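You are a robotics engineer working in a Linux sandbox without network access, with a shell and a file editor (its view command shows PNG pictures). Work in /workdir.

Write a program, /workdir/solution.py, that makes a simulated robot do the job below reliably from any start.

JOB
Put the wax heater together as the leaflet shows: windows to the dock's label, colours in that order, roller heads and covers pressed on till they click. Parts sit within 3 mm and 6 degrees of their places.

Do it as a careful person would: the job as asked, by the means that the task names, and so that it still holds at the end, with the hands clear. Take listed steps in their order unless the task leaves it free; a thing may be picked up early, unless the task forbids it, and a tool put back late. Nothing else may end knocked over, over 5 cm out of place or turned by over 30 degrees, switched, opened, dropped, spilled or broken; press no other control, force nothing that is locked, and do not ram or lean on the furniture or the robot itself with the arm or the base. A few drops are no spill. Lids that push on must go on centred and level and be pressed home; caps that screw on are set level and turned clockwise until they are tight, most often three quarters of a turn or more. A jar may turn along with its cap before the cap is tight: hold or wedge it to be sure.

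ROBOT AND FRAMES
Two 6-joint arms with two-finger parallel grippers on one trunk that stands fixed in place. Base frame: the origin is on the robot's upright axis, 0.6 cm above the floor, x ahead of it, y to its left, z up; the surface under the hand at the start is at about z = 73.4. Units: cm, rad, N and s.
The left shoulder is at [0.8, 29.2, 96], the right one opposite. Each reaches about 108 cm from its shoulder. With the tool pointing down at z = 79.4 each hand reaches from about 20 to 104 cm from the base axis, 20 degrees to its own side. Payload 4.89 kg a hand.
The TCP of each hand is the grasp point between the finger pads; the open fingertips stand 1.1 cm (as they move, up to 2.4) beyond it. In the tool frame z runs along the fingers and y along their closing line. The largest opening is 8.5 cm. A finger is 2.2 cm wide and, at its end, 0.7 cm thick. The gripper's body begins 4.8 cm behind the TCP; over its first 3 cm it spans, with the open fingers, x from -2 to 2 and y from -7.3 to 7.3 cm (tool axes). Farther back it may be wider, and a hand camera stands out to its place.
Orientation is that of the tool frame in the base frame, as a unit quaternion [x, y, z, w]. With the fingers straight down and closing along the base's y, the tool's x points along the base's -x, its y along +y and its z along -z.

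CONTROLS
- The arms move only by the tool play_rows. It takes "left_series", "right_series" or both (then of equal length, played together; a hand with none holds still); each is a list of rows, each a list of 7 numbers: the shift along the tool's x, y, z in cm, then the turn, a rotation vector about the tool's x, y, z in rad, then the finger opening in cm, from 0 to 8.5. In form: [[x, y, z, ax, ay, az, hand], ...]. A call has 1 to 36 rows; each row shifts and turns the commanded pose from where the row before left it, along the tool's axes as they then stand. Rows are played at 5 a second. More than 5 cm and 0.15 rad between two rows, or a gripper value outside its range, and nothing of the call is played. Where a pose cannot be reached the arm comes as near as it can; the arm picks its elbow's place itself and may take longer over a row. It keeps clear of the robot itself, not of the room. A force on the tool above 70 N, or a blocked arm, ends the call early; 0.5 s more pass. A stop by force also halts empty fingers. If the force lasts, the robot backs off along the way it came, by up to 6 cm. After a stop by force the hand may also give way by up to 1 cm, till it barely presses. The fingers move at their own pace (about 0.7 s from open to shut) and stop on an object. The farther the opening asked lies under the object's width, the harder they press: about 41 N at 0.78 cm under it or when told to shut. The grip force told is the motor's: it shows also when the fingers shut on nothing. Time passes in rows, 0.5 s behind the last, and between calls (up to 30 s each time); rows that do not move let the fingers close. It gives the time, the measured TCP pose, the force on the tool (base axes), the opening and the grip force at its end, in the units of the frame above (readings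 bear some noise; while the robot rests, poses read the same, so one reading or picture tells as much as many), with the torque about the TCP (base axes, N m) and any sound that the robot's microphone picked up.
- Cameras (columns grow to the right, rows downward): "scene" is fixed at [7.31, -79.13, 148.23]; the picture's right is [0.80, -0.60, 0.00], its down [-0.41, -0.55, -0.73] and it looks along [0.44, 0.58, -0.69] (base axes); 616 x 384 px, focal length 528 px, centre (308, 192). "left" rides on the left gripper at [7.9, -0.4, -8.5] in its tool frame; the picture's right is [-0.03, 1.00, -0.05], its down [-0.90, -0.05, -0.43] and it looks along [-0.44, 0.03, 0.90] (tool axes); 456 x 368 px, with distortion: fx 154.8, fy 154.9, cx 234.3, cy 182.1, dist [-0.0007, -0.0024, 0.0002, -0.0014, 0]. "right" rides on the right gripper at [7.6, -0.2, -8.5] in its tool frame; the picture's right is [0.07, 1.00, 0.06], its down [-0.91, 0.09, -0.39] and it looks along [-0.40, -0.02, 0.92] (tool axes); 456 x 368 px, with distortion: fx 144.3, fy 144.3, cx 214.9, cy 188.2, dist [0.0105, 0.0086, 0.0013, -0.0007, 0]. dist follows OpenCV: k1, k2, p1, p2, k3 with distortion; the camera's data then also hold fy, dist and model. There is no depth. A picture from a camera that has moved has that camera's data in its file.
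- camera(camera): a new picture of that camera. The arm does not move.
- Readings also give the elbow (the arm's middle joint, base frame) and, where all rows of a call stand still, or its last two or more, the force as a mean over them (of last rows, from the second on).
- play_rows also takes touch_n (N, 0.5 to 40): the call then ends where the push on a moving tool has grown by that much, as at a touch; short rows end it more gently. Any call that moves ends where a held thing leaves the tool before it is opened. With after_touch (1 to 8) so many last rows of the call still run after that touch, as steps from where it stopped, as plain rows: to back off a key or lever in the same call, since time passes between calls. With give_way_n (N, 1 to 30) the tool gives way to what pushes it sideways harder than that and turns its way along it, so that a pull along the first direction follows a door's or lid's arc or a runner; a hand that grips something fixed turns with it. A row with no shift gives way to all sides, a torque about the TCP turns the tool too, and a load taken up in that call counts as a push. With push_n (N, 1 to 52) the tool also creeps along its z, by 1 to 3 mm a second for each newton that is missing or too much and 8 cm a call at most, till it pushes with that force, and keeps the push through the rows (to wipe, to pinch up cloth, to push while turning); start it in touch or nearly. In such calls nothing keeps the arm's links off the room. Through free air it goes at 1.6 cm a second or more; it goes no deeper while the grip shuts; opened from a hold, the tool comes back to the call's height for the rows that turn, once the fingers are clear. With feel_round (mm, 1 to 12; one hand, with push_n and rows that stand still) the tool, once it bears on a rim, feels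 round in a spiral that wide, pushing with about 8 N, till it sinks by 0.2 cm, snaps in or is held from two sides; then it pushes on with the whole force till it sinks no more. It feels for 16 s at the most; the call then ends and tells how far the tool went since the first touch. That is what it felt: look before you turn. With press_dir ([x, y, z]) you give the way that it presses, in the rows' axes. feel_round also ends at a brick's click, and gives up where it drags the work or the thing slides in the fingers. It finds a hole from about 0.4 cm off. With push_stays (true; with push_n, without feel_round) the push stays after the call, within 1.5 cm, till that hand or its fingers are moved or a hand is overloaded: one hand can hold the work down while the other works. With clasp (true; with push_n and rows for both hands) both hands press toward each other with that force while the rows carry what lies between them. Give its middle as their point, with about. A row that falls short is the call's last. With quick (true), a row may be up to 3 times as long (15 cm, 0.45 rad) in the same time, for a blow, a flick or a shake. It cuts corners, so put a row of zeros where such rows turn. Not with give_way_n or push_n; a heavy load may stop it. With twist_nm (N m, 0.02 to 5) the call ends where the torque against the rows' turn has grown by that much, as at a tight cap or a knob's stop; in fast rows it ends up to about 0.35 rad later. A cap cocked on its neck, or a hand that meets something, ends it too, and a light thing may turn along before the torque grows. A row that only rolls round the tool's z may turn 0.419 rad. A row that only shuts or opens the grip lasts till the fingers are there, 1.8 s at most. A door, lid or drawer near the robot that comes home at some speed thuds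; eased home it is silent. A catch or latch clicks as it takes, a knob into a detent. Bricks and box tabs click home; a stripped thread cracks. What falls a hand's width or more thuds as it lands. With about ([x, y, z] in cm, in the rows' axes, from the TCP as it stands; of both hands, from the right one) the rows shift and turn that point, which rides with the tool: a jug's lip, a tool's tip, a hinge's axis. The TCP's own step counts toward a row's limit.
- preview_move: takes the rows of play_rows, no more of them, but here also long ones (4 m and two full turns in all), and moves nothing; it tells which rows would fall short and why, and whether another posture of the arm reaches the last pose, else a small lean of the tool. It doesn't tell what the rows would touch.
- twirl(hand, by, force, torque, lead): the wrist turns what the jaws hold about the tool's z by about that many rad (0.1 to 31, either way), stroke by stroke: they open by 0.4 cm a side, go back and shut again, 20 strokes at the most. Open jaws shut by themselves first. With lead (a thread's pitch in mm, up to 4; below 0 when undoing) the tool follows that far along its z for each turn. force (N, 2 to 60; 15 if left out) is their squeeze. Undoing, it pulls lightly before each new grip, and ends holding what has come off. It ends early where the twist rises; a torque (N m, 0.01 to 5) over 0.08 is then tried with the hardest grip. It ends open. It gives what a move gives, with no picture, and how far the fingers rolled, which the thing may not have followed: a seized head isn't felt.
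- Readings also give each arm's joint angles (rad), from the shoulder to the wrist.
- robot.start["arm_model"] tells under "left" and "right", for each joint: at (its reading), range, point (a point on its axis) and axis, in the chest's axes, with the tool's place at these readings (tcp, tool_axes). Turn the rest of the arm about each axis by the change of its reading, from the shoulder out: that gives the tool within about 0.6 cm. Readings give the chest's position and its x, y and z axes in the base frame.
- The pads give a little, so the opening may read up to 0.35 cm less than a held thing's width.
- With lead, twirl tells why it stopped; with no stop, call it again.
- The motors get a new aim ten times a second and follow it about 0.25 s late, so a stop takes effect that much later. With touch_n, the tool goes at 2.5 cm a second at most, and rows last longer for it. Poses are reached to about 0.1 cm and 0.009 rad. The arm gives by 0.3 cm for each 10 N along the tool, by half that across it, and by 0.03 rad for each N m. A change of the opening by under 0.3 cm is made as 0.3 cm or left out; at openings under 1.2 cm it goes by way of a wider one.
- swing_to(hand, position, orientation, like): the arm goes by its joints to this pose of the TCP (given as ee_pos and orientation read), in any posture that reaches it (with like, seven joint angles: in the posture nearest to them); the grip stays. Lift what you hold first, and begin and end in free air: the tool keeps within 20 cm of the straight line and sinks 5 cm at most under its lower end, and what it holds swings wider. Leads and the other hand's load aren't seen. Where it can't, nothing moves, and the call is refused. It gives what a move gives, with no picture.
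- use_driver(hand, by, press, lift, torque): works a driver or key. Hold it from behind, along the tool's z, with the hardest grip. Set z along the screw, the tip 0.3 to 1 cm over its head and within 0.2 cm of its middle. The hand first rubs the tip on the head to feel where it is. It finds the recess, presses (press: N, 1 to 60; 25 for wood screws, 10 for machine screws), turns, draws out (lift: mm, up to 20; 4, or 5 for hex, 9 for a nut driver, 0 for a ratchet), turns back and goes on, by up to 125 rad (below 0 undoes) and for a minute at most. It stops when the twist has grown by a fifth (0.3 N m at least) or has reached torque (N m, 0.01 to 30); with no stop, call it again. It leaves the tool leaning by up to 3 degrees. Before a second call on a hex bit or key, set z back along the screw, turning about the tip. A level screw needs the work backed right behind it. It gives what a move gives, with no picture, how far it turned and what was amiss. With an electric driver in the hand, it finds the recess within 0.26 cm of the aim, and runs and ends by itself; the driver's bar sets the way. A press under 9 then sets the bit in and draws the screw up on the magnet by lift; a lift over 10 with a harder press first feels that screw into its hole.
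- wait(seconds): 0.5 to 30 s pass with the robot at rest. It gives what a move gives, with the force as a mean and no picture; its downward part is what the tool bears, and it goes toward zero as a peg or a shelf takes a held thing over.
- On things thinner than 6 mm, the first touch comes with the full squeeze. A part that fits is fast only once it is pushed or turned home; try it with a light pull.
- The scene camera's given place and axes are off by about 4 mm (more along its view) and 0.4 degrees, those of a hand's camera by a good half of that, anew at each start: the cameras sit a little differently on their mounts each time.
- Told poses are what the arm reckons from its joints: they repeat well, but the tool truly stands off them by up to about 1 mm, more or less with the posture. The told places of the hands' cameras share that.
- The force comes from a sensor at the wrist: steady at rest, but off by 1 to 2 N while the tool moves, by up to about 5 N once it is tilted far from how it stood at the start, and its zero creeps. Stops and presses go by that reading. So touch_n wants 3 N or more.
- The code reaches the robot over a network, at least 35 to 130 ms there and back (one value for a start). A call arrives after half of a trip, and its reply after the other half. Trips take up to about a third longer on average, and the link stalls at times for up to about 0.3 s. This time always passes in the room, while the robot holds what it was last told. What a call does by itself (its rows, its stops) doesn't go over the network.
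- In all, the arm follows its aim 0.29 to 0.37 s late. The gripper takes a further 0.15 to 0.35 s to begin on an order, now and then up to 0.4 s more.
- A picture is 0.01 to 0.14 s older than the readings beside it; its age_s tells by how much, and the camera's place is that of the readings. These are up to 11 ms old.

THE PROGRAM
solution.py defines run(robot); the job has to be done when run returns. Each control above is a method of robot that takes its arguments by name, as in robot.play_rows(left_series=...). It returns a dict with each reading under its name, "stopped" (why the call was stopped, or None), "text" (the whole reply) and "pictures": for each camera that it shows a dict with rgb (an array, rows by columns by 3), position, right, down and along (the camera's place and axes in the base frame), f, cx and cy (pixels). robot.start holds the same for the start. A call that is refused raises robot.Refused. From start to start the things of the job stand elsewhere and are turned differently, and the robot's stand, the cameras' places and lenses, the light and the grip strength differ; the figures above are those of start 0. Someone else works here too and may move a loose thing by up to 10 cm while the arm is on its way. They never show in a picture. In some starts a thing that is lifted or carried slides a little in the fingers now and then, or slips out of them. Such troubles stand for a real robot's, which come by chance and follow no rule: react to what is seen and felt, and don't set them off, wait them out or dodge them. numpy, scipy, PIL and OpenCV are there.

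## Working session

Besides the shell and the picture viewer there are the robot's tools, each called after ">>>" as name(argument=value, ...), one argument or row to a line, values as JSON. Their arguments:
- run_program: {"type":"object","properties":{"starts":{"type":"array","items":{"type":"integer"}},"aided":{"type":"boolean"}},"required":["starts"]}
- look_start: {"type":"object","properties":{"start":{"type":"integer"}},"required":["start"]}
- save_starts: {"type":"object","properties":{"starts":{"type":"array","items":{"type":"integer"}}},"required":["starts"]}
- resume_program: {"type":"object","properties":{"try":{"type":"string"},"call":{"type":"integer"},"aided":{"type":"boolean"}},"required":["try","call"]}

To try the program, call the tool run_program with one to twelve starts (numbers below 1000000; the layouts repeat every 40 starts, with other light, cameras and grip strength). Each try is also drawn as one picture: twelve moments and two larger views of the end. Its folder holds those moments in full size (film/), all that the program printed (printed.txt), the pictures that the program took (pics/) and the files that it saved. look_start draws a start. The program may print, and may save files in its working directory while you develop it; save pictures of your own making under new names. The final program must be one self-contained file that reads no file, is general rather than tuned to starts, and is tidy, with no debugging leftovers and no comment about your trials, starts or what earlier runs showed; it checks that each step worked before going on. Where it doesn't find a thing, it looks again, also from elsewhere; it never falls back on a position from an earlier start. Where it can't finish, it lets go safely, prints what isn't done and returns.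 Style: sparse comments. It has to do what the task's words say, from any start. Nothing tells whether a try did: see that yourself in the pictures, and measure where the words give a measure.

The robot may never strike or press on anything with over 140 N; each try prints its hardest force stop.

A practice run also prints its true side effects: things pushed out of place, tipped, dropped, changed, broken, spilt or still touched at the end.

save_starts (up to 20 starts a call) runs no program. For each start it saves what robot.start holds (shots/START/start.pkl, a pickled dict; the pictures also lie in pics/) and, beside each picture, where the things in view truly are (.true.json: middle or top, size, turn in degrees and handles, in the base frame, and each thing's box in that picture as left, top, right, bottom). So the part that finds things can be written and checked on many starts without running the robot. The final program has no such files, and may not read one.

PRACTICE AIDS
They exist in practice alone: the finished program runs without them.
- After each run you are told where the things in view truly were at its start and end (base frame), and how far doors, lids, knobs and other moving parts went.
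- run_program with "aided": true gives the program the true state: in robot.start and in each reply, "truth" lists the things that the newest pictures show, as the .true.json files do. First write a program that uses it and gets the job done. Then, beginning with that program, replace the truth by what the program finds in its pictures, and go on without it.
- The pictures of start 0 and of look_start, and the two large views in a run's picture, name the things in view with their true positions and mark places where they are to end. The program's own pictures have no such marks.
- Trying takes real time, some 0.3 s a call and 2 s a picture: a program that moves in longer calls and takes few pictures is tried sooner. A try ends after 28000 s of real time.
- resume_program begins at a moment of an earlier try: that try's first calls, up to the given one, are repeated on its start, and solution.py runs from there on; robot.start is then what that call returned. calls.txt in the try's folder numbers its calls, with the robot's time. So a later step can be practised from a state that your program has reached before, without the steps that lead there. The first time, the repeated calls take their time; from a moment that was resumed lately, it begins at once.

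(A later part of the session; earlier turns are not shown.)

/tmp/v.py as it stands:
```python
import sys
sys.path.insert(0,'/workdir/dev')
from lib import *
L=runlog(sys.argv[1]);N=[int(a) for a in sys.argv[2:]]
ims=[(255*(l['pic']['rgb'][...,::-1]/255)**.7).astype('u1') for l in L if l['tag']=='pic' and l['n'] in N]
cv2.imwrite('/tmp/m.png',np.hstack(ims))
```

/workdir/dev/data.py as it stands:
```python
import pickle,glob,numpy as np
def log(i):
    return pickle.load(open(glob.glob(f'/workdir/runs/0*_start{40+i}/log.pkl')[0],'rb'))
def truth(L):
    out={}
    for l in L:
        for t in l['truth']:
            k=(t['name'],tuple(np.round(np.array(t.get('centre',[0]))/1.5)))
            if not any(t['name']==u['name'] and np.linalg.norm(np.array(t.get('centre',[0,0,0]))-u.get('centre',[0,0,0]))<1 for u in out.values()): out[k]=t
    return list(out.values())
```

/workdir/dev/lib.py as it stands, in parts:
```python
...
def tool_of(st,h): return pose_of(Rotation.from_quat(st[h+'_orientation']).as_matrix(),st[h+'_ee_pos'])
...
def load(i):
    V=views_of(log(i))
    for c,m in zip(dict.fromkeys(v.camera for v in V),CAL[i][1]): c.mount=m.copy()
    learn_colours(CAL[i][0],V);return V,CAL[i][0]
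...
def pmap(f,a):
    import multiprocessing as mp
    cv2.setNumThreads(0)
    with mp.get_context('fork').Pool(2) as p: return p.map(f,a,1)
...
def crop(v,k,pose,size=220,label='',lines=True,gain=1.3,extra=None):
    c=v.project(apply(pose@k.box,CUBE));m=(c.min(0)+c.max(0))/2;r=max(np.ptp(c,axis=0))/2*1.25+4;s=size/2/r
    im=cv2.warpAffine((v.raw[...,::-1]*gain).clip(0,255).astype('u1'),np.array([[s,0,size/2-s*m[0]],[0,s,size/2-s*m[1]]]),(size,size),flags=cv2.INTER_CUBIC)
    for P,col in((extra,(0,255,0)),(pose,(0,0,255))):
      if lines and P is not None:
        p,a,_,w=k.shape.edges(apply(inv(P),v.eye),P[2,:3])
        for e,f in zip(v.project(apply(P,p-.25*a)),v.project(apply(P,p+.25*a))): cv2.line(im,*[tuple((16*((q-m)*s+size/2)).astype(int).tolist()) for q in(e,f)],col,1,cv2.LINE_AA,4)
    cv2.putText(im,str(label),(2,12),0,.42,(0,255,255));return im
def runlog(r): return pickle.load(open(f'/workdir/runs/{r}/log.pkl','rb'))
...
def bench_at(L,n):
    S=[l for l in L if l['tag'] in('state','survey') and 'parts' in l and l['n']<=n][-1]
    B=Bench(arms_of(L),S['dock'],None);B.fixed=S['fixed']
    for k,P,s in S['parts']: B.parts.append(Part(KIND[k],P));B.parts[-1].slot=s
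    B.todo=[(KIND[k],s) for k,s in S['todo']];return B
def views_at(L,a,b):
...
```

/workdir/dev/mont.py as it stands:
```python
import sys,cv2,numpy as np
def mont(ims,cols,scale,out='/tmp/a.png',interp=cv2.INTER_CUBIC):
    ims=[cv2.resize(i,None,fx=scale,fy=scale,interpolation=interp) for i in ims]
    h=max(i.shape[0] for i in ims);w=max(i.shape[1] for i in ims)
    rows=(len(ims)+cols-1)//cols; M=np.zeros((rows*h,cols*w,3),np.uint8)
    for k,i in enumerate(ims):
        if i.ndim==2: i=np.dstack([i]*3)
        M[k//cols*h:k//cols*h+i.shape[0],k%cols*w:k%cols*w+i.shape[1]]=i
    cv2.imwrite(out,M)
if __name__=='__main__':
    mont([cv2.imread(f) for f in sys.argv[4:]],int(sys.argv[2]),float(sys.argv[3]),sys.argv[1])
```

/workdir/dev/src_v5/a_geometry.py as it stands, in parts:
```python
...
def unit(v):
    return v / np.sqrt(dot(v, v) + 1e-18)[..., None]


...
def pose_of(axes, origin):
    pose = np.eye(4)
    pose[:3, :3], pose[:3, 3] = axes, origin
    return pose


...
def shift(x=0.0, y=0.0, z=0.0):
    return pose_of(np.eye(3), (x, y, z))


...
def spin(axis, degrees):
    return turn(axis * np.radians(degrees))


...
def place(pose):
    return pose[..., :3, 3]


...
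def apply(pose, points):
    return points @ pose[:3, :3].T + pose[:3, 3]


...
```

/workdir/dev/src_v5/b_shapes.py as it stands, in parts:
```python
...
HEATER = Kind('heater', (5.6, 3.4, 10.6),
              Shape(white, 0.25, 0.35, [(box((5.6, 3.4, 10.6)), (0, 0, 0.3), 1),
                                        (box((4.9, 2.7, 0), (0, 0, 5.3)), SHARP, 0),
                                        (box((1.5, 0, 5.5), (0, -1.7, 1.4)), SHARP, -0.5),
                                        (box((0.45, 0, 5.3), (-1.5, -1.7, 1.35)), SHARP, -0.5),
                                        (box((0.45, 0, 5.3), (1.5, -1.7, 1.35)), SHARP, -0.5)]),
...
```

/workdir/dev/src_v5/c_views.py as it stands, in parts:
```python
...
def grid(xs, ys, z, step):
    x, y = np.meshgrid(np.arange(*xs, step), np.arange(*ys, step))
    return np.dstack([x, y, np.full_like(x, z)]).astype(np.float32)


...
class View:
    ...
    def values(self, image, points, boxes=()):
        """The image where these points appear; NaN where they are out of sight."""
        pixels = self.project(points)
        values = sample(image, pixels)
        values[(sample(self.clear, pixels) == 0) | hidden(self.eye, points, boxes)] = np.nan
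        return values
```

```bash
cd /workdir; awk '$1>=160 && $1<365' runs/027_start103/notes.txt | grep -v -E "found (cover|roller)" | cut -c1-135 | head -75
```

```text
160 released heater | true-est [-0.08  0.07  4.28] yaw -0.6 tilt 0/0
163 window 0.8 16.8 0.81 12.6
163 window 0.76 13.3 0.74 10.2
163 window 0.71 14.3 0.71 10.9
163 state 9
173 inspect pink cartridge 4 0.64 8.6 | true-est [-0.03  0.02  0.03] yaw 0.1 tilt 0/0
175 hover pink cartridge 0.64 right y 0 0 4.0 | true-est [-0.03  0.02  0.03] yaw 0.1 tilt 0/0
179 carried pink cartridge 2.32 0.74 0.4 | true-est [-0.03 -0.01 -0.01] yaw -0.5 tilt 0/0
181   over [-0.01 -0.04 10.21] [-0.1, 0.2, -1.3] False 
182   mouth [-0.02 -0.01  7.75] [-0.5, 0.1, -0.7] False 
183   lower [-0.08  0.07  0.56] [-1.2, 0.2, 13.0] False 
184   press [-0.08  0.07 -0.06] [-4.0, -2.1, 40.5] False 
187 released pink cartridge | true-est [ 0.06 -0.03 10.18] yaw -0.6 tilt 0/0
188 state 8
196 inspect green cartridge 4 0.67 2.47 | true-est [-0.01 -0.09 -0.07] yaw -0.4 tilt 90/90
196 MOVE green cartridge 0.25
198 hover green cartridge 0.44 right x 38 52 2.8 | true-est [-0.01 -0.09 -0.07] yaw -0.4 tilt 90/90
205 released green cartridge | true-est [ -1.82 -54.77  -5.67] yaw -5.6 tilt 90/0
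205 state 8
213 inspect green cartridge 4 0.45 6.56 | true-est [ 0.01 -0.11  0.03] yaw 1.0 tilt 0/0
215 hover green cartridge 0.48 right y 0 0 4.0 | true-est [ 0.01 -0.11  0.03] yaw 1.0 tilt 0/0
219 carried green cartridge 1.47 0.57 3.4 | true-est [-0.06 -1.26 -2.29] yaw -0.9 tilt 13/0
222 across green cartridge 2 15 0.52 3.4 | true-est [ 0.02 -1.37 -1.19] yaw -0.9 tilt 13/0
222 SLID green cartridge | true-est [ 0.02 -1.37 -1.19] yaw -0.9 tilt 13/0
224   over [-0.07 -0.01  8.97] [-0.7, 0.0, -0.8] False 
225   mouth [-0.   -0.01  8.41] [-0.3, 0.1, 0.8] False stopped in row 7 
226   light [-0.07  0.05  8.38] [-1.7, 1.4, 13.2] False 
226 PECK green cartridge 8.38
230 CAUGHT green cartridge
232   press [-0.26  0.04  8.34] [-3.2, 4.3, 39.9] False 
233   press [-0.34  0.09  8.28] [-3.7, 5.7, 50.3] False 
236 released green cartridge | true-est [-0.11 -1.49  7.78] yaw -0.6 tilt 13/0
242 PRESSED green cartridge 7.23 False
249 TROUBLE the green cartridge is not home
277 survey 8 12
277 found yellow cartridge 0.67 | true-est [-0.05  0.08 -0.02] yaw 0.4 tilt 90/90
277 found green cartridge 0.26 0.3 0.42 | true-est [ 0.03 -0.59  2.02] yaw 0.0 tilt 9/3
303 survey 8 24
303 found yellow cartridge 0.6 | true-est [-0.05  0.1  -0.02] yaw 0.3 tilt 90/90
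303 state 8
311 inspect yellow cartridge 4 0.61 4.24 | true-est [ 0.   -0.   -0.02] yaw 0.3 tilt 90/90
311 MOVE yellow cartridge 0.25
313 hover yellow cartridge 0.52 right x 22 68 3.3 | true-est [ 0.   -0.   -0.02] yaw 0.3 tilt 90/90
319 released yellow cartridge | true-est [ 5.38  1.   -4.47] yaw -84.6 tilt 90/0
319 state 8
327 inspect yellow cartridge 4 0.59 8.96 | true-est [-0.02 -0.04  0.03] yaw -0.4 tilt 0/0
329 hover yellow cartridge 0.52 right y 0 0 4.0 | true-est [-0.02 -0.04  0.03] yaw -0.4 tilt 0/0
333 carried yellow cartridge 2.27 0.79 0.4 | true-est [-0.03 -0.01  0.06] yaw 0.3 tilt 0/0
335   over [ 0.02  0.02 10.09] [-0.5, -0.6, -2.0] False 
336   mouth [0.03 0.04 8.67] [-0.6, -0.8, 0.8] False stopped in row 12
337   light [0.01 0.08 8.64] [-1.7, -2.4, 15.3] False 
337 PECK yellow cartridge 8.64
341 CAUGHT yellow cartridge
343   press [-0.01  0.18  8.6 ] [-2.1, -1.7, 40.0] False 
344   press [-0.07  0.22  8.32] [-3.3, -2.3, 47.5] False 
347 HEARD ['heard: thud']
347 released yellow cartridge | true-est [-0.17 -0.02 10.18] yaw 0.4 tilt 0/0
353 PRESSED yellow cartridge -2.66 False
360 TROUBLE the yellow cartridge is not home
```

```bash
cd /workdir; cat dev/trace.py dev/where.py; python3 dev/trace.py 027_start103 216 252 | cut -c1-170; python3 /tmp/v.py 027_start103 219 221 251 253
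```

```text
import sys,pickle
sys.path.insert(0,'/workdir/dev')
from lib import *
run_,a,b=sys.argv[1],int(sys.argv[2]),int(sys.argv[3])
L=pickle.load(open(f'/workdir/runs/{run_}/log.pkl','rb'))
D=[l for l in L if l['tag']=='dock']
dock=D[0]['dock'] if D else np.eye(4)
for l in L:
    if l['tag']=='rows' and a<=l['n']<=b:
        h='left' if 'left_series' in l['args'] else 'right';s=l['state'];T=inv(dock)@tool_of(s,h)
        o={k:(np.round(v,2) if isinstance(v,list) else v) for k,v in l['args'].items() if 'series' not in k}
        print(l['n'],h[0],len(l['args'][h+'_series']),o,'p',place(T),'z',T[:3,2].round(3).tolist(),'y',T[:3,1].round(3).tolist(),'F',dock[:3,:3].T@s[h+'_ft_force'],'M',dock[:3,:3].T@s[h+'_wrist_torque'],s[h+'_opening'],round(s['clock'],1),(s['stopped'] or '')[:150])
        if len(sys.argv)>4: print('    ',[x for x in s['text'].splitlines() if not x.startswith(('left_','right_','chest','clock'))])
# python3 dev/where.py run name [a b]: true poses of a kind of thing in the dock frame, when they change
import sys
sys.path.insert(0,'/workdir/dev')
from lib import *
L=runlog(sys.argv[1]);dock=[l for l in L if l['tag']=='dock'][0]['dock'];yaw=np.degrees(np.arctan2(dock[1,0],dock[0,0]))
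a,b=map(int,sys.argv[3:5]) if len(sys.argv)>3 else (0,9999)
seen=[]
for l in L:
    if l['tag']=='pic' and a<=l['n']<=b:
        for t in l['truth']:
            if sys.argv[2] in t['name'] and 'centre' in t:
                v=np.r_[apply(inv(dock),np.array(t['centre'])),(t['yaw']-yaw+180)%360-180,t.get('tilt',0)]
                if all(norm(v[:3]-u[:3])>.3 for u in seen): seen.append(v);print(l['n'],t['name'][:12],v.round(1))
216 r 10 {'touch_n': 7} p [-18.22 -14.05  11.  ] z [0.002, 0.002, -1.0] y [0.998, -0.063, 0.002] F [ 0.21 -1.5  -0.5 ] M [0.21 0.03 0.02] 4.32 474.5 
217 r 1 {} p [-18.22 -14.06  10.99] z [0.0, 0.002, -1.0] y [0.998, -0.063, -0.0] F [-0.09 -1.5  -0.4 ] M [0.2  0.03 0.01] 2.32 476.7 
218 r 26 {} p [ 7.69  0.01 24.71] z [-0.001, 0.001, -1.0] y [0.006, -1.0, -0.001] F [-0.4 -0.5 -0.5] M [0.16 0.08 0.03] 1.47 482.8 
220 l 19 {} p [-2.78  1.09 18.17] z [0.508, 0.075, -0.858] y [-0.754, -0.443, -0.485] F [-0.1  0.4  0.9] M [-0.09  0.16  0.01] 8.51 488.1 
222 l 22 {} p [-66.94 -10.62  36.24] z [0.004, 0.001, -1.0] y [-0.917, -0.398, -0.004] F [ 0.2  0.3 -0. ] M [-0.04  0.04 -0.01] 8.51 493.3 
223 r 6 {} p [ 7.7   0.   24.74] z [-0.004, -0.001, -1.0] y [-0.001, -1.0, 0.001] F [-0.09 -0.8  -0.9 ] M [0.18 0.1  0.03] 1.47 496.4 
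224 r 1 {'touch_n': 5} p [ 7.62  0.06 24.71] z [-0.004, -0.004, -1.0] y [-0.001, -1.0, 0.004] F [ 0.  -0.7 -0.8] M [ 0.11  0.1  -0.  ] 1.47 497.4 
225 r 10 {'touch_n': 4} p [ 7.69  0.06 24.15] z [-0.001, -0.001, -1.0] y [-0.001, -1.0, 0.001] F [-0.1 -0.3  0.8] M [0.11 0.09 0.03] 1.47 499.4 stopped in row 7 (right ha
226 r 5 {'push_n': 15, 'press_dir': array([ 0., -0.,  1.])} p [ 7.62  0.12 24.12] z [0.003, 0.0, -1.0] y [-0.001, -1.0, -0.0] F [-1.39 -1.71 13.2 ] M [ 0.05 -0.11 -0.  ] 
227 r 1 {} p [ 7.65  0.   24.14] z [-0.0, 0.003, -1.0] y [-0.001, -1.0, -0.003] F [-1.2  -0.31  4.6 ] M [ 0.18 -0.02  0.04] 1.47 502.1 
228 r 4 {} p [ 7.63  0.   25.08] z [0.003, 0.0, -1.0] y [-0.001, -1.0, -0.0] F [ 0.2 -0.4 -1.8] M [ 0.07  0.05 -0.  ] 1.47 503.6 
229 r 4 {} p [ 7.65  0.01 25.28] z [-0.0, 0.0, -1.0] y [-0.001, -1.0, -0.0] F [ 0.7  -0.49 -1.7 ] M [0.07 0.12 0.01] 1.47 505.2 
230 r 6 {} p [ 7.65  0.01 25.28] z [-0.0, 0.0, -1.0] y [-0.001, -1.0, -0.0] F [ 0.8  -0.59 -2.2 ] M [ 0.09  0.14 -0.  ] 1.47 507.1 
231 r 5 {'push_n': 42, 'press_dir': array([ 0., -0.,  1.])} p [ 7.44  0.1  24.09] z [0.003, 0.006, -1.0] y [-0.004, -1.0, -0.006] F [-3.18 -2.72 35.2 ] M [-0.22 -0.1  -0.
232 r 5 {'push_n': 42, 'press_dir': array([-0.  ,  0.01,  1.  ])} p [ 7.43  0.12 24.08] z [-0.004, 0.01, -1.0] y [-0.001, -1.0, -0.01] F [-4.28 -3.23 39.9 ] M [-0.17 -0.0
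233 r 5 {'push_n': 52, 'press_dir': array([0.  , 0.01, 1.  ])} p [ 7.36  0.17 24.02] z [-0.007, 0.013, -1.0] y [0.0, -1.0, -0.013] F [-5.67 -3.74 50.3 ] M [-0.2  -0.06  0
234 r 1 {} p [ 7.35  0.23 24.08] z [-0.01, 0.007, -1.0] y [-0.001, -1.0, -0.007] F [ 0.2 -0.7 -0.5] M [0.1  0.02 0.01] 3.71 514.6 
235 r 4 {} p [ 7.64 -0.09 26.19] z [-0.01, 0.007, -1.0] y [-0.001, -1.0, -0.007] F [ 0.7  -0.19 -0.5 ] M [ 0.03  0.11 -0.  ] 3.71 516.1 
236 r 4 {} p [ 7.35  0.3  28.62] z [-0.01, 0.007, -1.0] y [-0.001, -1.0, -0.007] F [ 0.6 -0.5 -0.8] M [ 0.06  0.1  -0.  ] 3.71 517.6 
237 r 26 {} p [ 7.58 -0.04 27.49] z [0.011, 0.0, -1.0] y [-0.004, 1.0, 0.0] F [-0.1 -0.4 -0.8] M [ 0.05 -0.01 -0.  ] 3.71 523.6 
238 r 1 {} p [ 7.58 -0.05 27.49] z [0.011, 0.0, -1.0] y [-0.004, 1.0, 0.0] F [ 0.2 -0.4 -0.7] M [0.05 0.03 0.01] 0.0 525.0 
239 r 36 {'touch_n': 5} p [ 7.55  0.01 24.71] z [0.001, -0.004, -1.0] y [-0.006, 1.0, -0.004] F [ 0.4 -0.3  1.1] M [0.04 0.1  0.01] 0.0 527.9 stopped in row 12 (right han
240 r 5 {'push_n': 15, 'press_dir': array([0., 0., 1.])} p [ 7.52  0.02 24.67] z [0.001, 0.001, -1.0] y [-0.004, 1.0, 0.001] F [-0.39 -1.2  15.5 ] M [ 0.12  0.   -0.  ] 0
241 r 5 {'push_n': 42, 'press_dir': array([ 0., -0.,  1.])} p [ 7.45  0.13 24.56] z [-0.0, 0.011, -1.0] y [-0.004, 1.0, 0.011] F [-2.68 -2.62 41.7 ] M [ 0.1   0.   -0.01]
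242 r 5 {'push_n': 52, 'press_dir': array([-0.  , -0.01,  1.  ])} p [ 7.34  0.15 24.5 ] z [-0.003, 0.014, -1.0] y [-0.007, 1.0, 0.014] F [-4.68 -2.33 50.3 ] M [ 0.08 -0.0
243 r 1 {} p [ 7.29  0.08 24.49] z [-0.001, 0.013, -1.0] y [-0.006, 1.0, 0.013] F [-6.09 -1.44 41.5 ] M [ 0.1  -0.04  0.15] 0.0 534.0 
244 r 1 {} p [ 7.25  0.1  24.48] z [-0.0, 0.008, -1.0] y [-0.004, 1.0, 0.008] F [-3.69 -1.23 32.5 ] M [0.05 0.12 0.12] 0.0 535.0 
245 r 1 {} p [ 7.24  0.06 24.48] z [-0.0, 0.006, -1.0] y [-0.001, 1.0, 0.006] F [-3.4  -0.52 23.4 ] M [0.03 0.11 0.11] 0.0 535.9 
246 r 1 {} p [ 7.27  0.03 24.5 ] z [0.001, 0.004, -1.0] y [-0.001, 1.0, 0.004] F [-2.1  -0.31 14.7 ] M [0.05 0.11 0.08] 0.0 536.8 
247 r 1 {} p [ 7.25 -0.01 24.52] z [0.003, 0.0, -1.0] y [-0.0, 1.0, 0.0] F [-0.4 -0.2  5.8] M [0.08 0.13 0.04] 0.0 537.8 
248 r 4 {} p [ 7.38 -0.11 27.22] z [0.006, -0.003, -1.0] y [0.001, 1.0, -0.003] F [-0.1 -0.5 -1.3] M [ 0.09 -0.02  0.01] 0.0 539.3 
249 r 4 {} p [ 7.2  -0.01 27.48] z [0.006, -0.003, -1.0] y [0.001, 1.0, -0.003] F [ 0.5 -0.4 -1.3] M [ 0.06  0.06 -0.  ] 0.0 540.9 
250 r 8 {} p [ 7.2  -0.01 27.48] z [0.006, -0.003, -1.0] y [0.001, 1.0, -0.003] F [ 0.7  -0.59 -1.1 ] M [0.08 0.1  0.01] 0.0 543.2 
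251 r 4 {} p [ 7.2  -0.01 30.49] z [0.006, -0.003, -1.0] y [0.001, 1.0, -0.003] F [ 0.71 -1.09 -0.7 ] M [ 0.17  0.08 -0.01] 0.0 544.7 
252 r 21 {} p [ 38.01 -15.31  21.94] z [-0.007, -0.084, -0.996] y [-1.0, -0.005, 0.008] F [ 0.11 -1.1  -0.4 ] M [0.15 0.03 0.01] 8.51 549.7 
```

View /workdir/runs/027_start103/film.png

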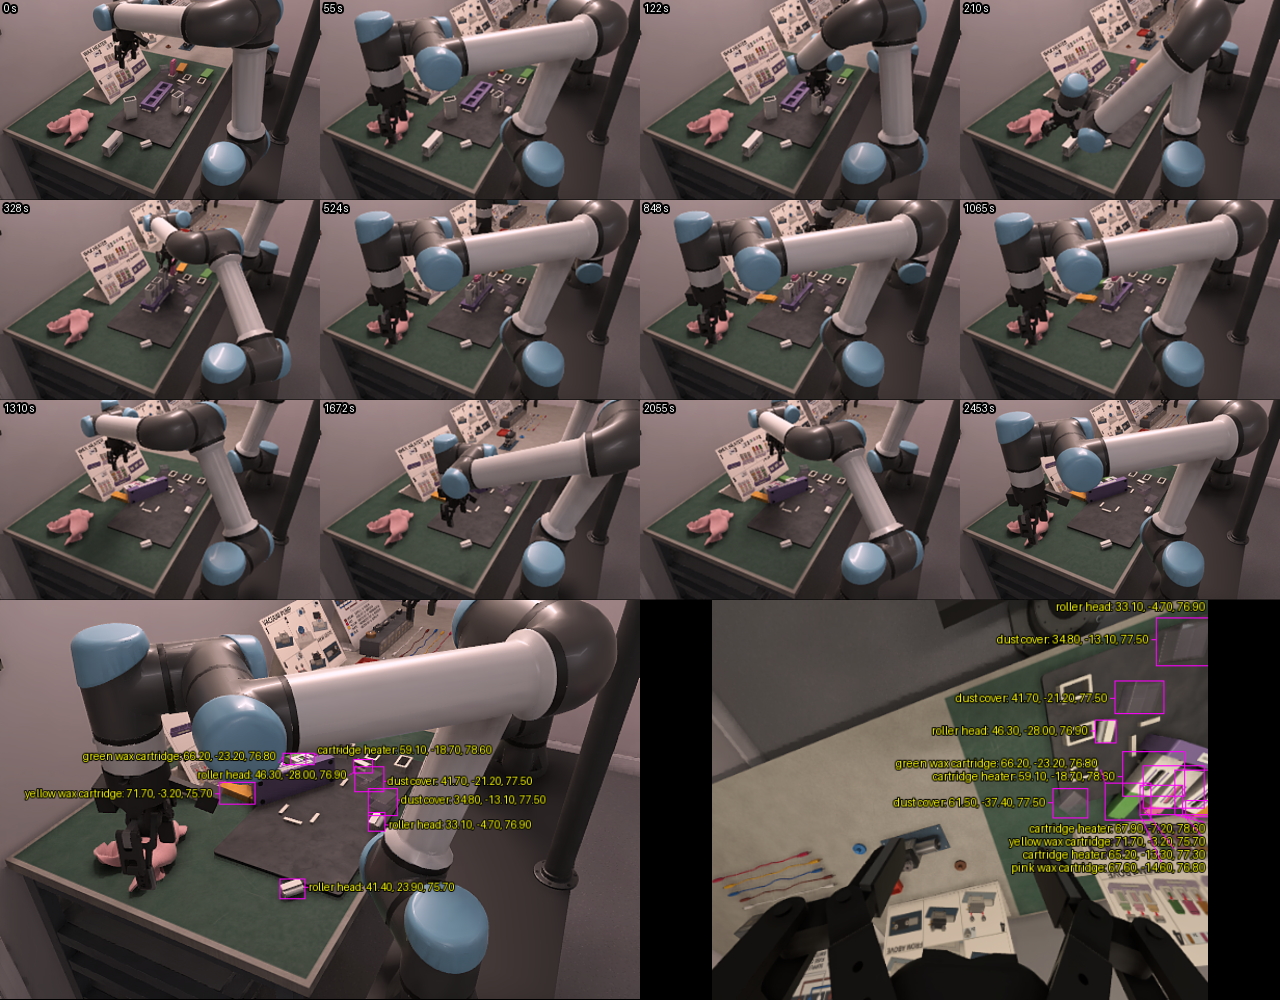

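View /tmp/m.png

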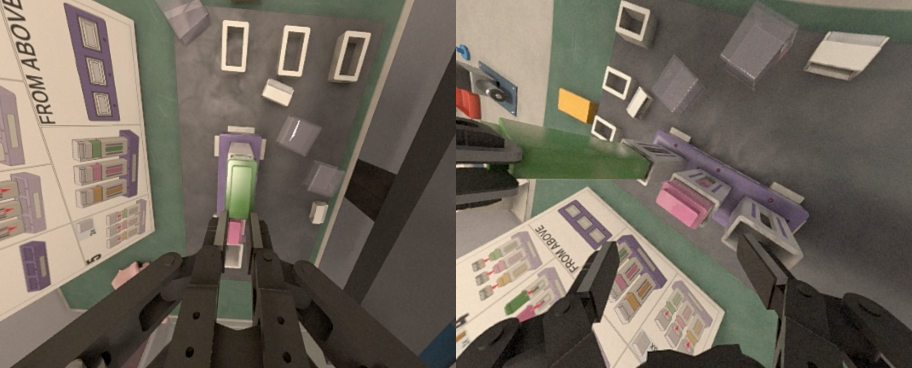

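```bash
cd /workdir; python3 dev/where.py 027_start103 "heater dock"; python3 dev/where.py 027_start103 "green" 205 300;  python3 dev/where.py 027_start103 "cartridge heater" 163 300; cat > /tmp/t6.py <<'E'
exec(open('/workdir/dev/lib.py').read())
L=runlog('027_start103');dock=[l for l in L if l['tag']=='dock'][0]['dock']
R={l['n']:l for l in L if l['tag']=='rows'}
T=tool_of(R[217]['state'],'right')
for r in R[218]['args']['right_series']:
    T=T@pose_of(Rotation.from_rotvec(r[3:6]).as_matrix(),r[:3]);P=inv(dock)@T;print(place(P).round(1),end=' ')
print(R[218]['state']['text'][-300:])
E
python3 /tmp/t6.py
```

```text
1 heater dock [-0.   0.   1.8  0.4  0. ]
264 heater dock [-0.   0.6  2.9  0.4 21. ]
269 heater dock [-0.  -0.1  2.2 -0.6  7. ]
574 heater dock [ 0.8 -0.2  5.1  0.4 17. ]
577 heater dock [  0.3   5.5   4.  -29.6  98. ]
909 heater dock [  0.4   6.4   4.  -33.6  96. ]
207 green wax ca [-18.  -14.    5.6 -92.6   0. ]
219 green wax ca [  9.   -0.   17.  179.4  13. ]
254 green wax ca [  8.4   0.1  16.3 179.4   9. ]
264 green wax ca [  8.3   7.2  15.9 176.4  33. ]
267 green wax ca [  8.4   1.   16.7 179.4   8. ]
163 cartridge he [-7.5  0.1  6.5  0.4  0. ]
163 cartridge he [-0.   0.1  6.5  0.4  0. ]
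163 cartridge he [7.7 0.1 6.5 0.4 0. ]
264 cartridge he [-7.5  2.3  7.2  0.4 21. ]
264 cartridge he [-0.   2.3  7.2  0.4 22. ]
264 cartridge he [ 7.7  2.6  7.2  0.4 24. ]
267 cartridge he [-7.5  0.5  6.8 -0.6  7. ]
267 cartridge he [-0.   0.4  6.8 -0.6  7. ]
267 cartridge he [ 7.7  0.4  6.8 -0.6  7. ]
[-18.2 -14.1  11.6] [-18.2 -14.1  12.9] [-18.2 -14.1  13.5] [-18.5 -13.6  13.5] [-19.3 -12.4  13.5] [-20.  -11.2  13.5] [-20.3 -10.7  13.5] [-19.8 -10.3  14.1] [-18.6  -9.3  15.6] [-16.8  -7.9  17.7] [-15.   -6.4  19.8] [-13.1  -5.   22. ] [-11.3  -3.6  24.1] [-9.5 -2.1 26.3] [-8.3 -1.1 27.7] [-7.8 -0.7 28.3] [-6.7 -0.7 28.4] [-4.  -0.5 28.4] [-0.1 -0.4 28.5] [ 3.8 -0.2 28.5] [ 6.5 -0.1 28.6] [ 7.6 -0.  28.6] [ 7.6 -0.  27.7] [ 7.6 -0.  25.7] [ 7.6 -0.  24.8] [ 7.6 -0.  24.8] 1.47
right_gripper_force: 51.1
right_joint angles: [0.244, 0.094, 0.0, 1.833, 1.929, 1.571, -1.325]
right_elbow: [9.69, -40.39, 138.29]
right joints allow a turn about the tool's z of: [4.363, -1.745]
chest position: [-0.01, 0.0, 95.98]
chest axes: [[1.0, 0.0, 0.0], [0.0, 1.0, 0.0], [0.0, 0.0, 1.0]]
```

```bash
cd /workdir; cat > /tmp/t7.py <<'E'
exec(open('/workdir/dev/lib.py').read())
L=runlog('027_start84');B=bench_at(L,190)
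l=[l for l in L if l['tag']=='inspect' and l['n']==190][0];V=views_at(L,172,190)
ims=[crop(v,HEATER,l['pose'],250,v.n,lines=False,gain=1.1) for v in V]
W=views_at(L,206,208)[-1];P=B.dock@shift(7.6,0,6.55)
ims+=[crop(W,HEATER,P,250,'win',lines=False,gain=1.1),crop(W,HEATER,B.dock@shift(0,0,6.55),250,'win',lines=False,gain=1.1)]
cv2.imwrite('/tmp/m.png',np.vstack([np.hstack(ims[:5]),np.hstack(ims[5:10])]))
for f in HEATER.flips:
    F=Fit(HEATER,l['pose']@f,B.dock,V,l['others']);print(F.share,F.evidence,(inv(B.dock)@F.pose)[:3,1:3].T.ravel())
E
python3 /tmp/t7.py; sed -n '1,/^class Kind/p' src/b_shapes.py; grep -h "inspect heater" runs/019*/notes.txt runs/02*/notes.txt | awk '$6<1.2{print $4,$5,$6,$NF}' | sort -k3 -n | tr '\n' ';'
```

```text
0.833290287122028 140.44629878166367 [ 0.    0.    1.    0.47  0.88 -0.  ]
0.6288562536788563 120.1940226968571 [-0.   -0.   -1.   -0.47 -0.88  0.  ]
0.8351283734720265 140.16116464326723 [ 0.    0.    1.   -0.47 -0.88  0.  ]
0.6283231934238593 120.60607436187256 [-0.   -0.   -1.    0.47  0.88 -0.  ]


# ---------------------------------------------------------------- what things look like

def purple(view):
    logs = np.log(view.rgb)
    chroma = logs - logs[..., 1:2]
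    grey = (np.ptp(logs, axis=2) < 0.3) & (view.clear > 0)
    red, _, blue = np.moveaxis(chroma - np.median(chroma[grey], 0), 2, 0)
    return (blue > 0.25) & (blue > red) & (red > 0.05)


def dock_glow(view):
    return view.rgb @ np.float32([0, -0.7, 1])


def channels(view):
    """Red, green and blue, scaled so that the board reads 1."""
    return np.moveaxis(view.rgb / view.camera.board, 2, 0)


def white(view):
    return np.maximum(channels(view).min(0), 0.7)


def yellow(view):
    r, g, b = channels(view)
    return np.minimum(r, g) - b


def pink(view):
    r, g, b = channels(view)
    return np.maximum(r - g + (np.minimum(b, 2 * r - 1.5 * b) - g) / 2, 0)


def green(view):
    r, g, b = channels(view)
    mat = view.camera.mat / view.camera.board
    return np.maximum(g * mat[2] / mat[1] - b - 2 * np.maximum(r - g, 0), 0)


def sheen(view):
    """Clear plastic is lighter and bluer than both the board and the mat."""
    r, g, b = channels(view)
    mr, mg, mb = view.camera.mat / view.camera.board
    return np.minimum(3 * b - 2 * g + (g - r) * (1 - 3 * mb + 2 * mg) / max(mg - mr, 0.1), 2.2)


def bluish(view):
    r, g, b = (cv2.GaussianBlur(channel, (0, 0), 1.0) for channel in channels(view))
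    mr, mg, mb = view.camera.mat / view.camera.board
    tint = b - g + (g - r) * (mg - mb) / max(mg - mr, 0.1)
    return np.minimum(0.7 + 10 * tint, 1.5 * (view.map(sheen) - 0.9))


def tones(view):
    return np.log(view.rgb + 8)


class Shape:
    """Boxes, each with the radii of its edges and a tone, cut into short pieces of edge.

    `feature` turns a view into an image in which the thing is bright. Upright
    faces show `side` of a top face's tone; a hole is a flat box with a low tone.
    With `tones` as the feature every edge counts, whichever side of it is brighter.
    """

    def __init__(self, feature, contrast, side, solids):
        self.feature, self.contrast, self.side, self.solids = feature, contrast, side, solids
        self.middles = np.array([place(solid) for solid, _, _ in solids])
        self.halves = np.array([np.diag(solid)[:3] + (0.01 if tone < 0.5 else 0) for solid, _, tone in solids])
        self.tones = np.array([tone for _, _, tone in solids])
        pieces = {}
        for (solid, radii, _), k, one, two in itertools.product(solids, range(3), (-1, 1), (-1, 1)):
            run, a, b = (solid[:3, (k + i) % 3] for i in range(3))
            length = 2 * norm(run) - 0.3
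            count = int(np.ceil(length / 1.7))
            for i in range(count):
                point = place(solid) + one * a + two * b + unit(run) * length * ((i + 0.5) / count - 0.5)
                pieces[tuple(point)] = (point, unit(run) * length / count, unit(one * a) + unit(two * b), radii[k])
        self.corner, self.along, self.outward, self.radius = map(np.array, zip(*pieces.values()))

    def shade(self, eye, up, points):
        """How bright the shape is along the rays to these points, all in its own frame."""
        ray = (points - eye + 1e-9)[:, None]
        enter = (self.middles - eye - np.sign(ray) * self.halves) / ray
        leave = (self.middles - eye + np.sign(ray) * self.halves) / ray
        depth = np.where(enter.max(2) < leave.min(2), enter.max(2), np.inf)
        each, solid = np.arange(len(points)), depth.argmin(1)
        face = enter[each, solid].argmax(1)
        if self.feature is tones:
            return np.isfinite(depth.min(1)) * (1 + 3 * solid + face * (self.tones[solid] == 1))
        light = np.maximum(-np.sign(ray[each, 0, face]) * up[face], 0)
        return np.isfinite(depth.min(1)) * self.tones[solid] * (self.side + (1 - self.side) * light)

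    def edges(self, eye, up):
        """The pieces that show from the eye: point, run, way to the bright side, weight."""
        sight = unit(eye - self.corner)
        across = unit(cross(self.along, sight))
        rise = self.shade(eye, up, self.corner + 0.12 * across) - self.shade(eye, up, self.corner - 0.12 * across)
        outline = (sight * self.outward).min(1, keepdims=True) < 0
        bulge = np.where(outline, across * np.sign(dot(across, self.outward))[:, None], unit(self.outward))
        points = self.corner + self.radius[:, None] * (bulge - self.outward)
        use = (abs(rise) > 0.1) & ((sight * self.outward).max(1) > 0)
        return points[use], self.along[use], (across * np.sign(rise)[:, None])[use], np.minimum(abs(rise[use]) / 0.6, 1)


TABLE = -1.2
SLOTS = (-7.6, 0.0, 7.6)
SHARP = (0, 0, 0)
DOCK = Shape(dock_glow, 12, 0.4, [(box((23.6, 7.6, 3.6), (0, 0, 1.8)), (0.1, 0.1, 0.6), 1)]
             + [(box((5.8, 3.6, 0), (x, 0, 3.6)), SHARP, 0.4) for x in SLOTS])
LEAFLET = Shape(white, 0.5, 1, [(box((42, 0.05, 28.2), (0, 0, 14.1)), SHARP, 1)])


class Kind:
4 0.82 0.01 90/90;4 0.79 0.02 90/90;8 0.83 0.02 90/90;4 0.68 0.03 90/90;8 0.81 0.03 90/90;8 0.72 0.13 90/90;8 0.85 0.14 90/90;8 0.82 0.15 98/98;4 0.83 0.21 90/90;4 0.37 0.26 100/90;8 0.84 0.26 90/90;8 0.86 0.26 90/90;4 0.8 0.33 90/90;4 0.8 0.38 90/90;8 0.76 0.38 90/90;8 0.83 0.38 90/90;8 0.82 0.39 0/0;4 0.79 0.43 90/90;8 0.83 0.43 90/90;4 0.85 0.46 90/90;4 0.8 0.47 0/0;3 0.83 0.55 90/90;6 0.84 0.55 90/90;3 0.83 0.63 90/90;3 0.83 0.64 90/90;6 0.85 0.64 90/90;3 0.83 0.67 90/90;4 0.81 0.68 98/98;4 0.3 0.72 100/103;4 0.7 0.72 90/90;3 0.83 0.74 90/90;8 0.82 0.74 90/90;3 0.82 0.75 90/90;6 0.84 0.78 90/90;4 0.8 0.86 90/90;6 0.83 0.9 90/90;3 0.82 0.96 90/90;8 0.83 0.98 90/90;3 0.82 1.03 90/90;3 0.82 1.08 90/90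;4 0.82 1.1 90/90;
```

View /tmp/m.png

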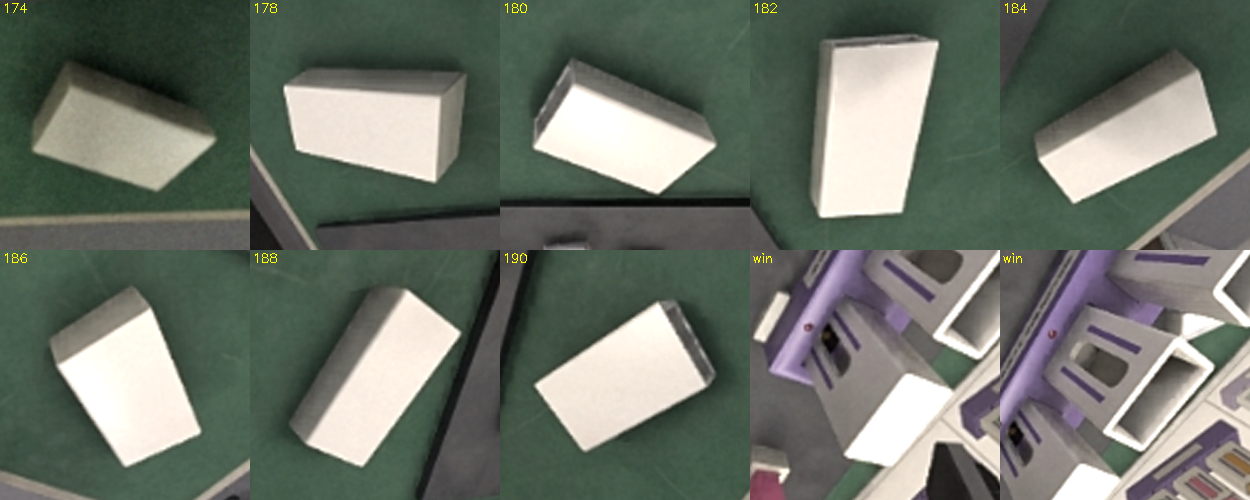

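```bash
cd /workdir; cat src/c_views.py; cat > dev/t_mouth.py <<'E'
import os;os.environ['OPENBLAS_NUM_THREADS']='1'
exec(open('/workdir/dev/lib.py').read())
def one(r):
    try: L=pickle.load(open(r,'rb'))
    except Exception: return []
    out=[];r=r[14:-8]
    for i,l in enumerate(L):
        if l['tag']=='inspect' and l['a'][0]=='heater' and 'others' in l and l['a'][2]>.55:
            P=[p for p in L[:i] if p['tag']=='pic'][-l['a'][1]:]
            try: V=views_at(L,P[0]['n'],P[-1]['n']);dock=[p for p in L if p['tag']=='dock'][0]['dock']
            except Exception: continue
            T=[t for v in V for t in v.truth if t['name']=='cartridge heater']
            if not T: continue
            t=min(T,key=lambda t:norm(place(l['pose'])-t['centre']));Q=l['pose']
            if norm(place(Q)-t['centre'])>.5: continue
            if abs(Q[2,2])>.7: ok=(Q[2,2]>0)==(t['tilt']<90)
            elif abs(Q[2,1])>.7: ok=np.cos(np.radians(t['yaw'])-np.arctan2(Q[1,0],Q[0,0]))>0
            else: ok=None
            for v in V: v.maps={} if hasattr(v,'maps') else None
            out.append(dict(r=r,n=l['n'],V=[(v.n) for v in V],pose=Q,ok=ok,m=l['a'][3],boxes=[*dock@SCREENS,*l['others']],dock=dock))
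    return out
if __name__=='__main__':
    R=sum(pmap(one,sorted(glob.glob('/workdir/runs/01[3-9]*/log.pkl')+glob.glob('/workdir/runs/02*/log.pkl'))),[]);pickle.dump(R,open('/workdir/data/mouth.pkl','wb'))
    print(collections.Counter((int(abs(r['pose'][2,:3]).argmax()),None if r['ok'] is None else bool(r['ok'])) for r in R),[(r['r'],r['n'],r['m']) for r in R if r['ok']==False])
E
python3 dev/t_mouth.py
```

```text
# ---------------------------------------------------------------- pictures

def sample(image, pixels):
    """The image at an array of pixel positions."""
    flat = pixels.reshape(-1, 2).astype(np.float32)
    padded = np.resize(flat, (len(flat) // 512 + 1, 512, 2))
    values = cv2.remap(image, padded, None, cv2.INTER_LINEAR, borderMode=cv2.BORDER_REPLICATE)
    return values.reshape(-1, *image.shape[2:])[:len(flat)].reshape(pixels.shape[:-1] + image.shape[2:])


def grid(xs, ys, z, step):
    x, y = np.meshgrid(np.arange(*xs, step), np.arange(*ys, step))
    return np.dstack([x, y, np.full_like(x, z)]).astype(np.float32)


class Camera:
    """A hand camera: its lens, the error of its mount and how it renders board and mat."""
    FIELD = 2.4

    def __init__(self, picture):
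        self.focal = np.array([picture['f'], picture.get('fy', picture['f'])])
        self.centre = np.array([picture['cx'], picture['cy']]) - 0.5
        self.dist = np.array(picture.get('dist', np.zeros(5)), float)
        self.mount = np.zeros(6)
        self.board = self.mat = None

    def project(self, points):
        depth = np.maximum(points[..., 2], 0.1)
        x, y = np.clip(points[..., 0] / depth, -4, 4), np.clip(points[..., 1] / depth, -4, 4)
        k1, k2, p1, p2, k3 = self.dist
        r = np.minimum(x * x + y * y, self.FIELD)
        radial = 1 + r * (k1 + r * (k2 + r * k3))
        bent = [x * radial + 2 * p1 * x * y + p2 * (r + 2 * x * x),
                y * radial + 2 * p2 * x * y + p1 * (r + 2 * y * y)]
        return np.stack(bent, -1) * self.focal + self.centre

    def clear_of(self, boxes, shape):
        """Mask of the pixels that look past boxes given in the camera's frame."""
        pixels = grid((1.5, shape[1]), (1.5, shape[0]), 0, 4)[..., :2]
        flat = ((pixels - self.centre) / self.focal).reshape(-1, 1, 2)
        rays = cv2.undistortPoints(flat, np.eye(3), self.dist).reshape(pixels.shape)
        far = 200 * np.dstack([rays, np.ones(rays.shape[:2])])
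        clear = ~hidden(np.zeros(3), far, boxes) & (dot(rays, rays) < self.FIELD)
        mask = cv2.resize(clear.astype(np.float32), shape[::-1])
        return np.pad(mask[3:-3, 3:-3] > 0.5, 3).astype(np.uint8)


class View:
    def __init__(self, camera, picture, tool, opening):
        self.camera, self.tool, self.raw = camera, tool, np.asarray(picture['rgb'], np.uint8)
        axes = np.column_stack([picture[key] for key in ('right', 'down', 'along')])
        self.told = pose_of(axes, picture['position'])
        gripper = inv(self.pose) @ tool @ grown(gripper_boxes(opening), 0.2)
        self.clear = camera.clear_of(gripper, self.raw.shape[:2])
        self.maps = {}

    @property
    def pose(self):
        return self.told @ nudged(np.eye(4), self.camera.mount)

    @property
    def eye(self):
        return apply(self.told, self.camera.mount[:3])

    @property
    def rgb(self):
        return cv2.GaussianBlur(self.raw.astype(np.float32), (0, 0), 0.6) + 1

    def project(self, points):
        return self.camera.project(apply(inv(self.pose), points))

    def sees(self, points, boxes=()):
        return (sample(self.clear, self.project(points)) > 0) & ~hidden(self.eye, points, boxes)

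    def map(self, feature):
        if feature not in self.maps:
            self.maps[feature] = feature(self).astype(np.float32)
        return self.maps[feature]

    def values(self, image, points, boxes=()):
        """The image where these points appear; NaN where they are out of sight."""
        pixels = self.project(points)
        values = sample(image, pixels)
        values[(sample(self.clear, pixels) == 0) | hidden(self.eye, points, boxes)] = np.nan
        return values
Counter({(2, True): 240, (0, None): 45, (1, True): 34, (1, False): 4}) [('017_start26', 205, np.float64(0.09)), ('017_start26', 215, np.float64(0.26)), ('017_start26', 234, np.float64(0.28)), ('027_start84', 190, np.float64(0.02))]
```

```bash
cd /workdir; cat > dev/t_mouth2.py <<'E'
import os;os.environ['OPENBLAS_NUM_THREADS']='1'
exec(open('/workdir/dev/lib.py').read())
R=pickle.load(open('/workdir/data/mouth.pkl','rb'))
def one(run):
    L=runlog(run);out=[]
    for r in R:
        if r['r']!=run: continue
        ok=r['ok']
        if ok is None:
            # the next hover above the dock tells
            nx=[l for l in L if l['n']>r['n'] and l['tag'] in('carried','state','inspect')][:1]
            if nx and nx[0]['tag']=='carried':
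                t=min([t for t in views_at(L,nx[0]['n'],nx[0]['n'])[0].truth if t['name']=='cartridge heater'],key=lambda t:norm(place(nx[0]['pose'])-t['centre']));ok=t['tilt']<90
        V=views_at(L,r['V'][0],r['V'][-1])
        for v in V: v.truth=None
        out.append(dict(r,V=V,ok=ok,pose=r['pose'] if ok!=False else r['pose']@spin(Y,180)))
    return [o for i,o in enumerate(out) if abs(o['pose'][2,2])<.7 or i==0]
D=sum(pmap(one,sorted({r['r'] for r in R})),[]);pickle.dump(D,open('/workdir/data/mouth2.pkl','wb'));print(len(D),collections.Counter(str(d['ok']) for d in D))
E
python3 dev/t_mouth2.py; cat > /tmp/t8.py <<'E'
exec(open('/workdir/dev/lib.py').read())
D=pickle.load(open('/workdir/data/mouth2.pkl','rb'))
ims={1:[],-1:[]}
for d in D:
    if abs(d['pose'][2,2])>.7 or d['ok'] is None: continue
    for v in d['V']:
        for s in (1,-1):
            c=s*unit(apply(inv(d['pose']),v.eye)-s*5.3*Z)[2]
            if c>.15:
                P=apply(d['pose'],grid((-3,3),(-1.9,1.9),s*5.3,.06));im=np.nan_to_num(v.values(v.rgb,P,d['boxes']))[...,::-1]*1.2
                im=im.clip(0,255).astype('u1').copy();cv2.putText(im,f'{c:.2f}',(2,10),0,.35,(0,255,255));ims[s].append(im)
print({s:len(a) for s,a in ims.items()})
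cv2.imwrite('/tmp/m.png',np.vstack([np.hstack(ims[s][k::len(ims[s])//12][:12]) for s in(1,-1) for k in range(4)]))
E
python3 /tmp/t8.py
```

```text
161 Counter({'True': 122, 'None': 33, 'False': 6})
{1: 90, -1: 102}
```

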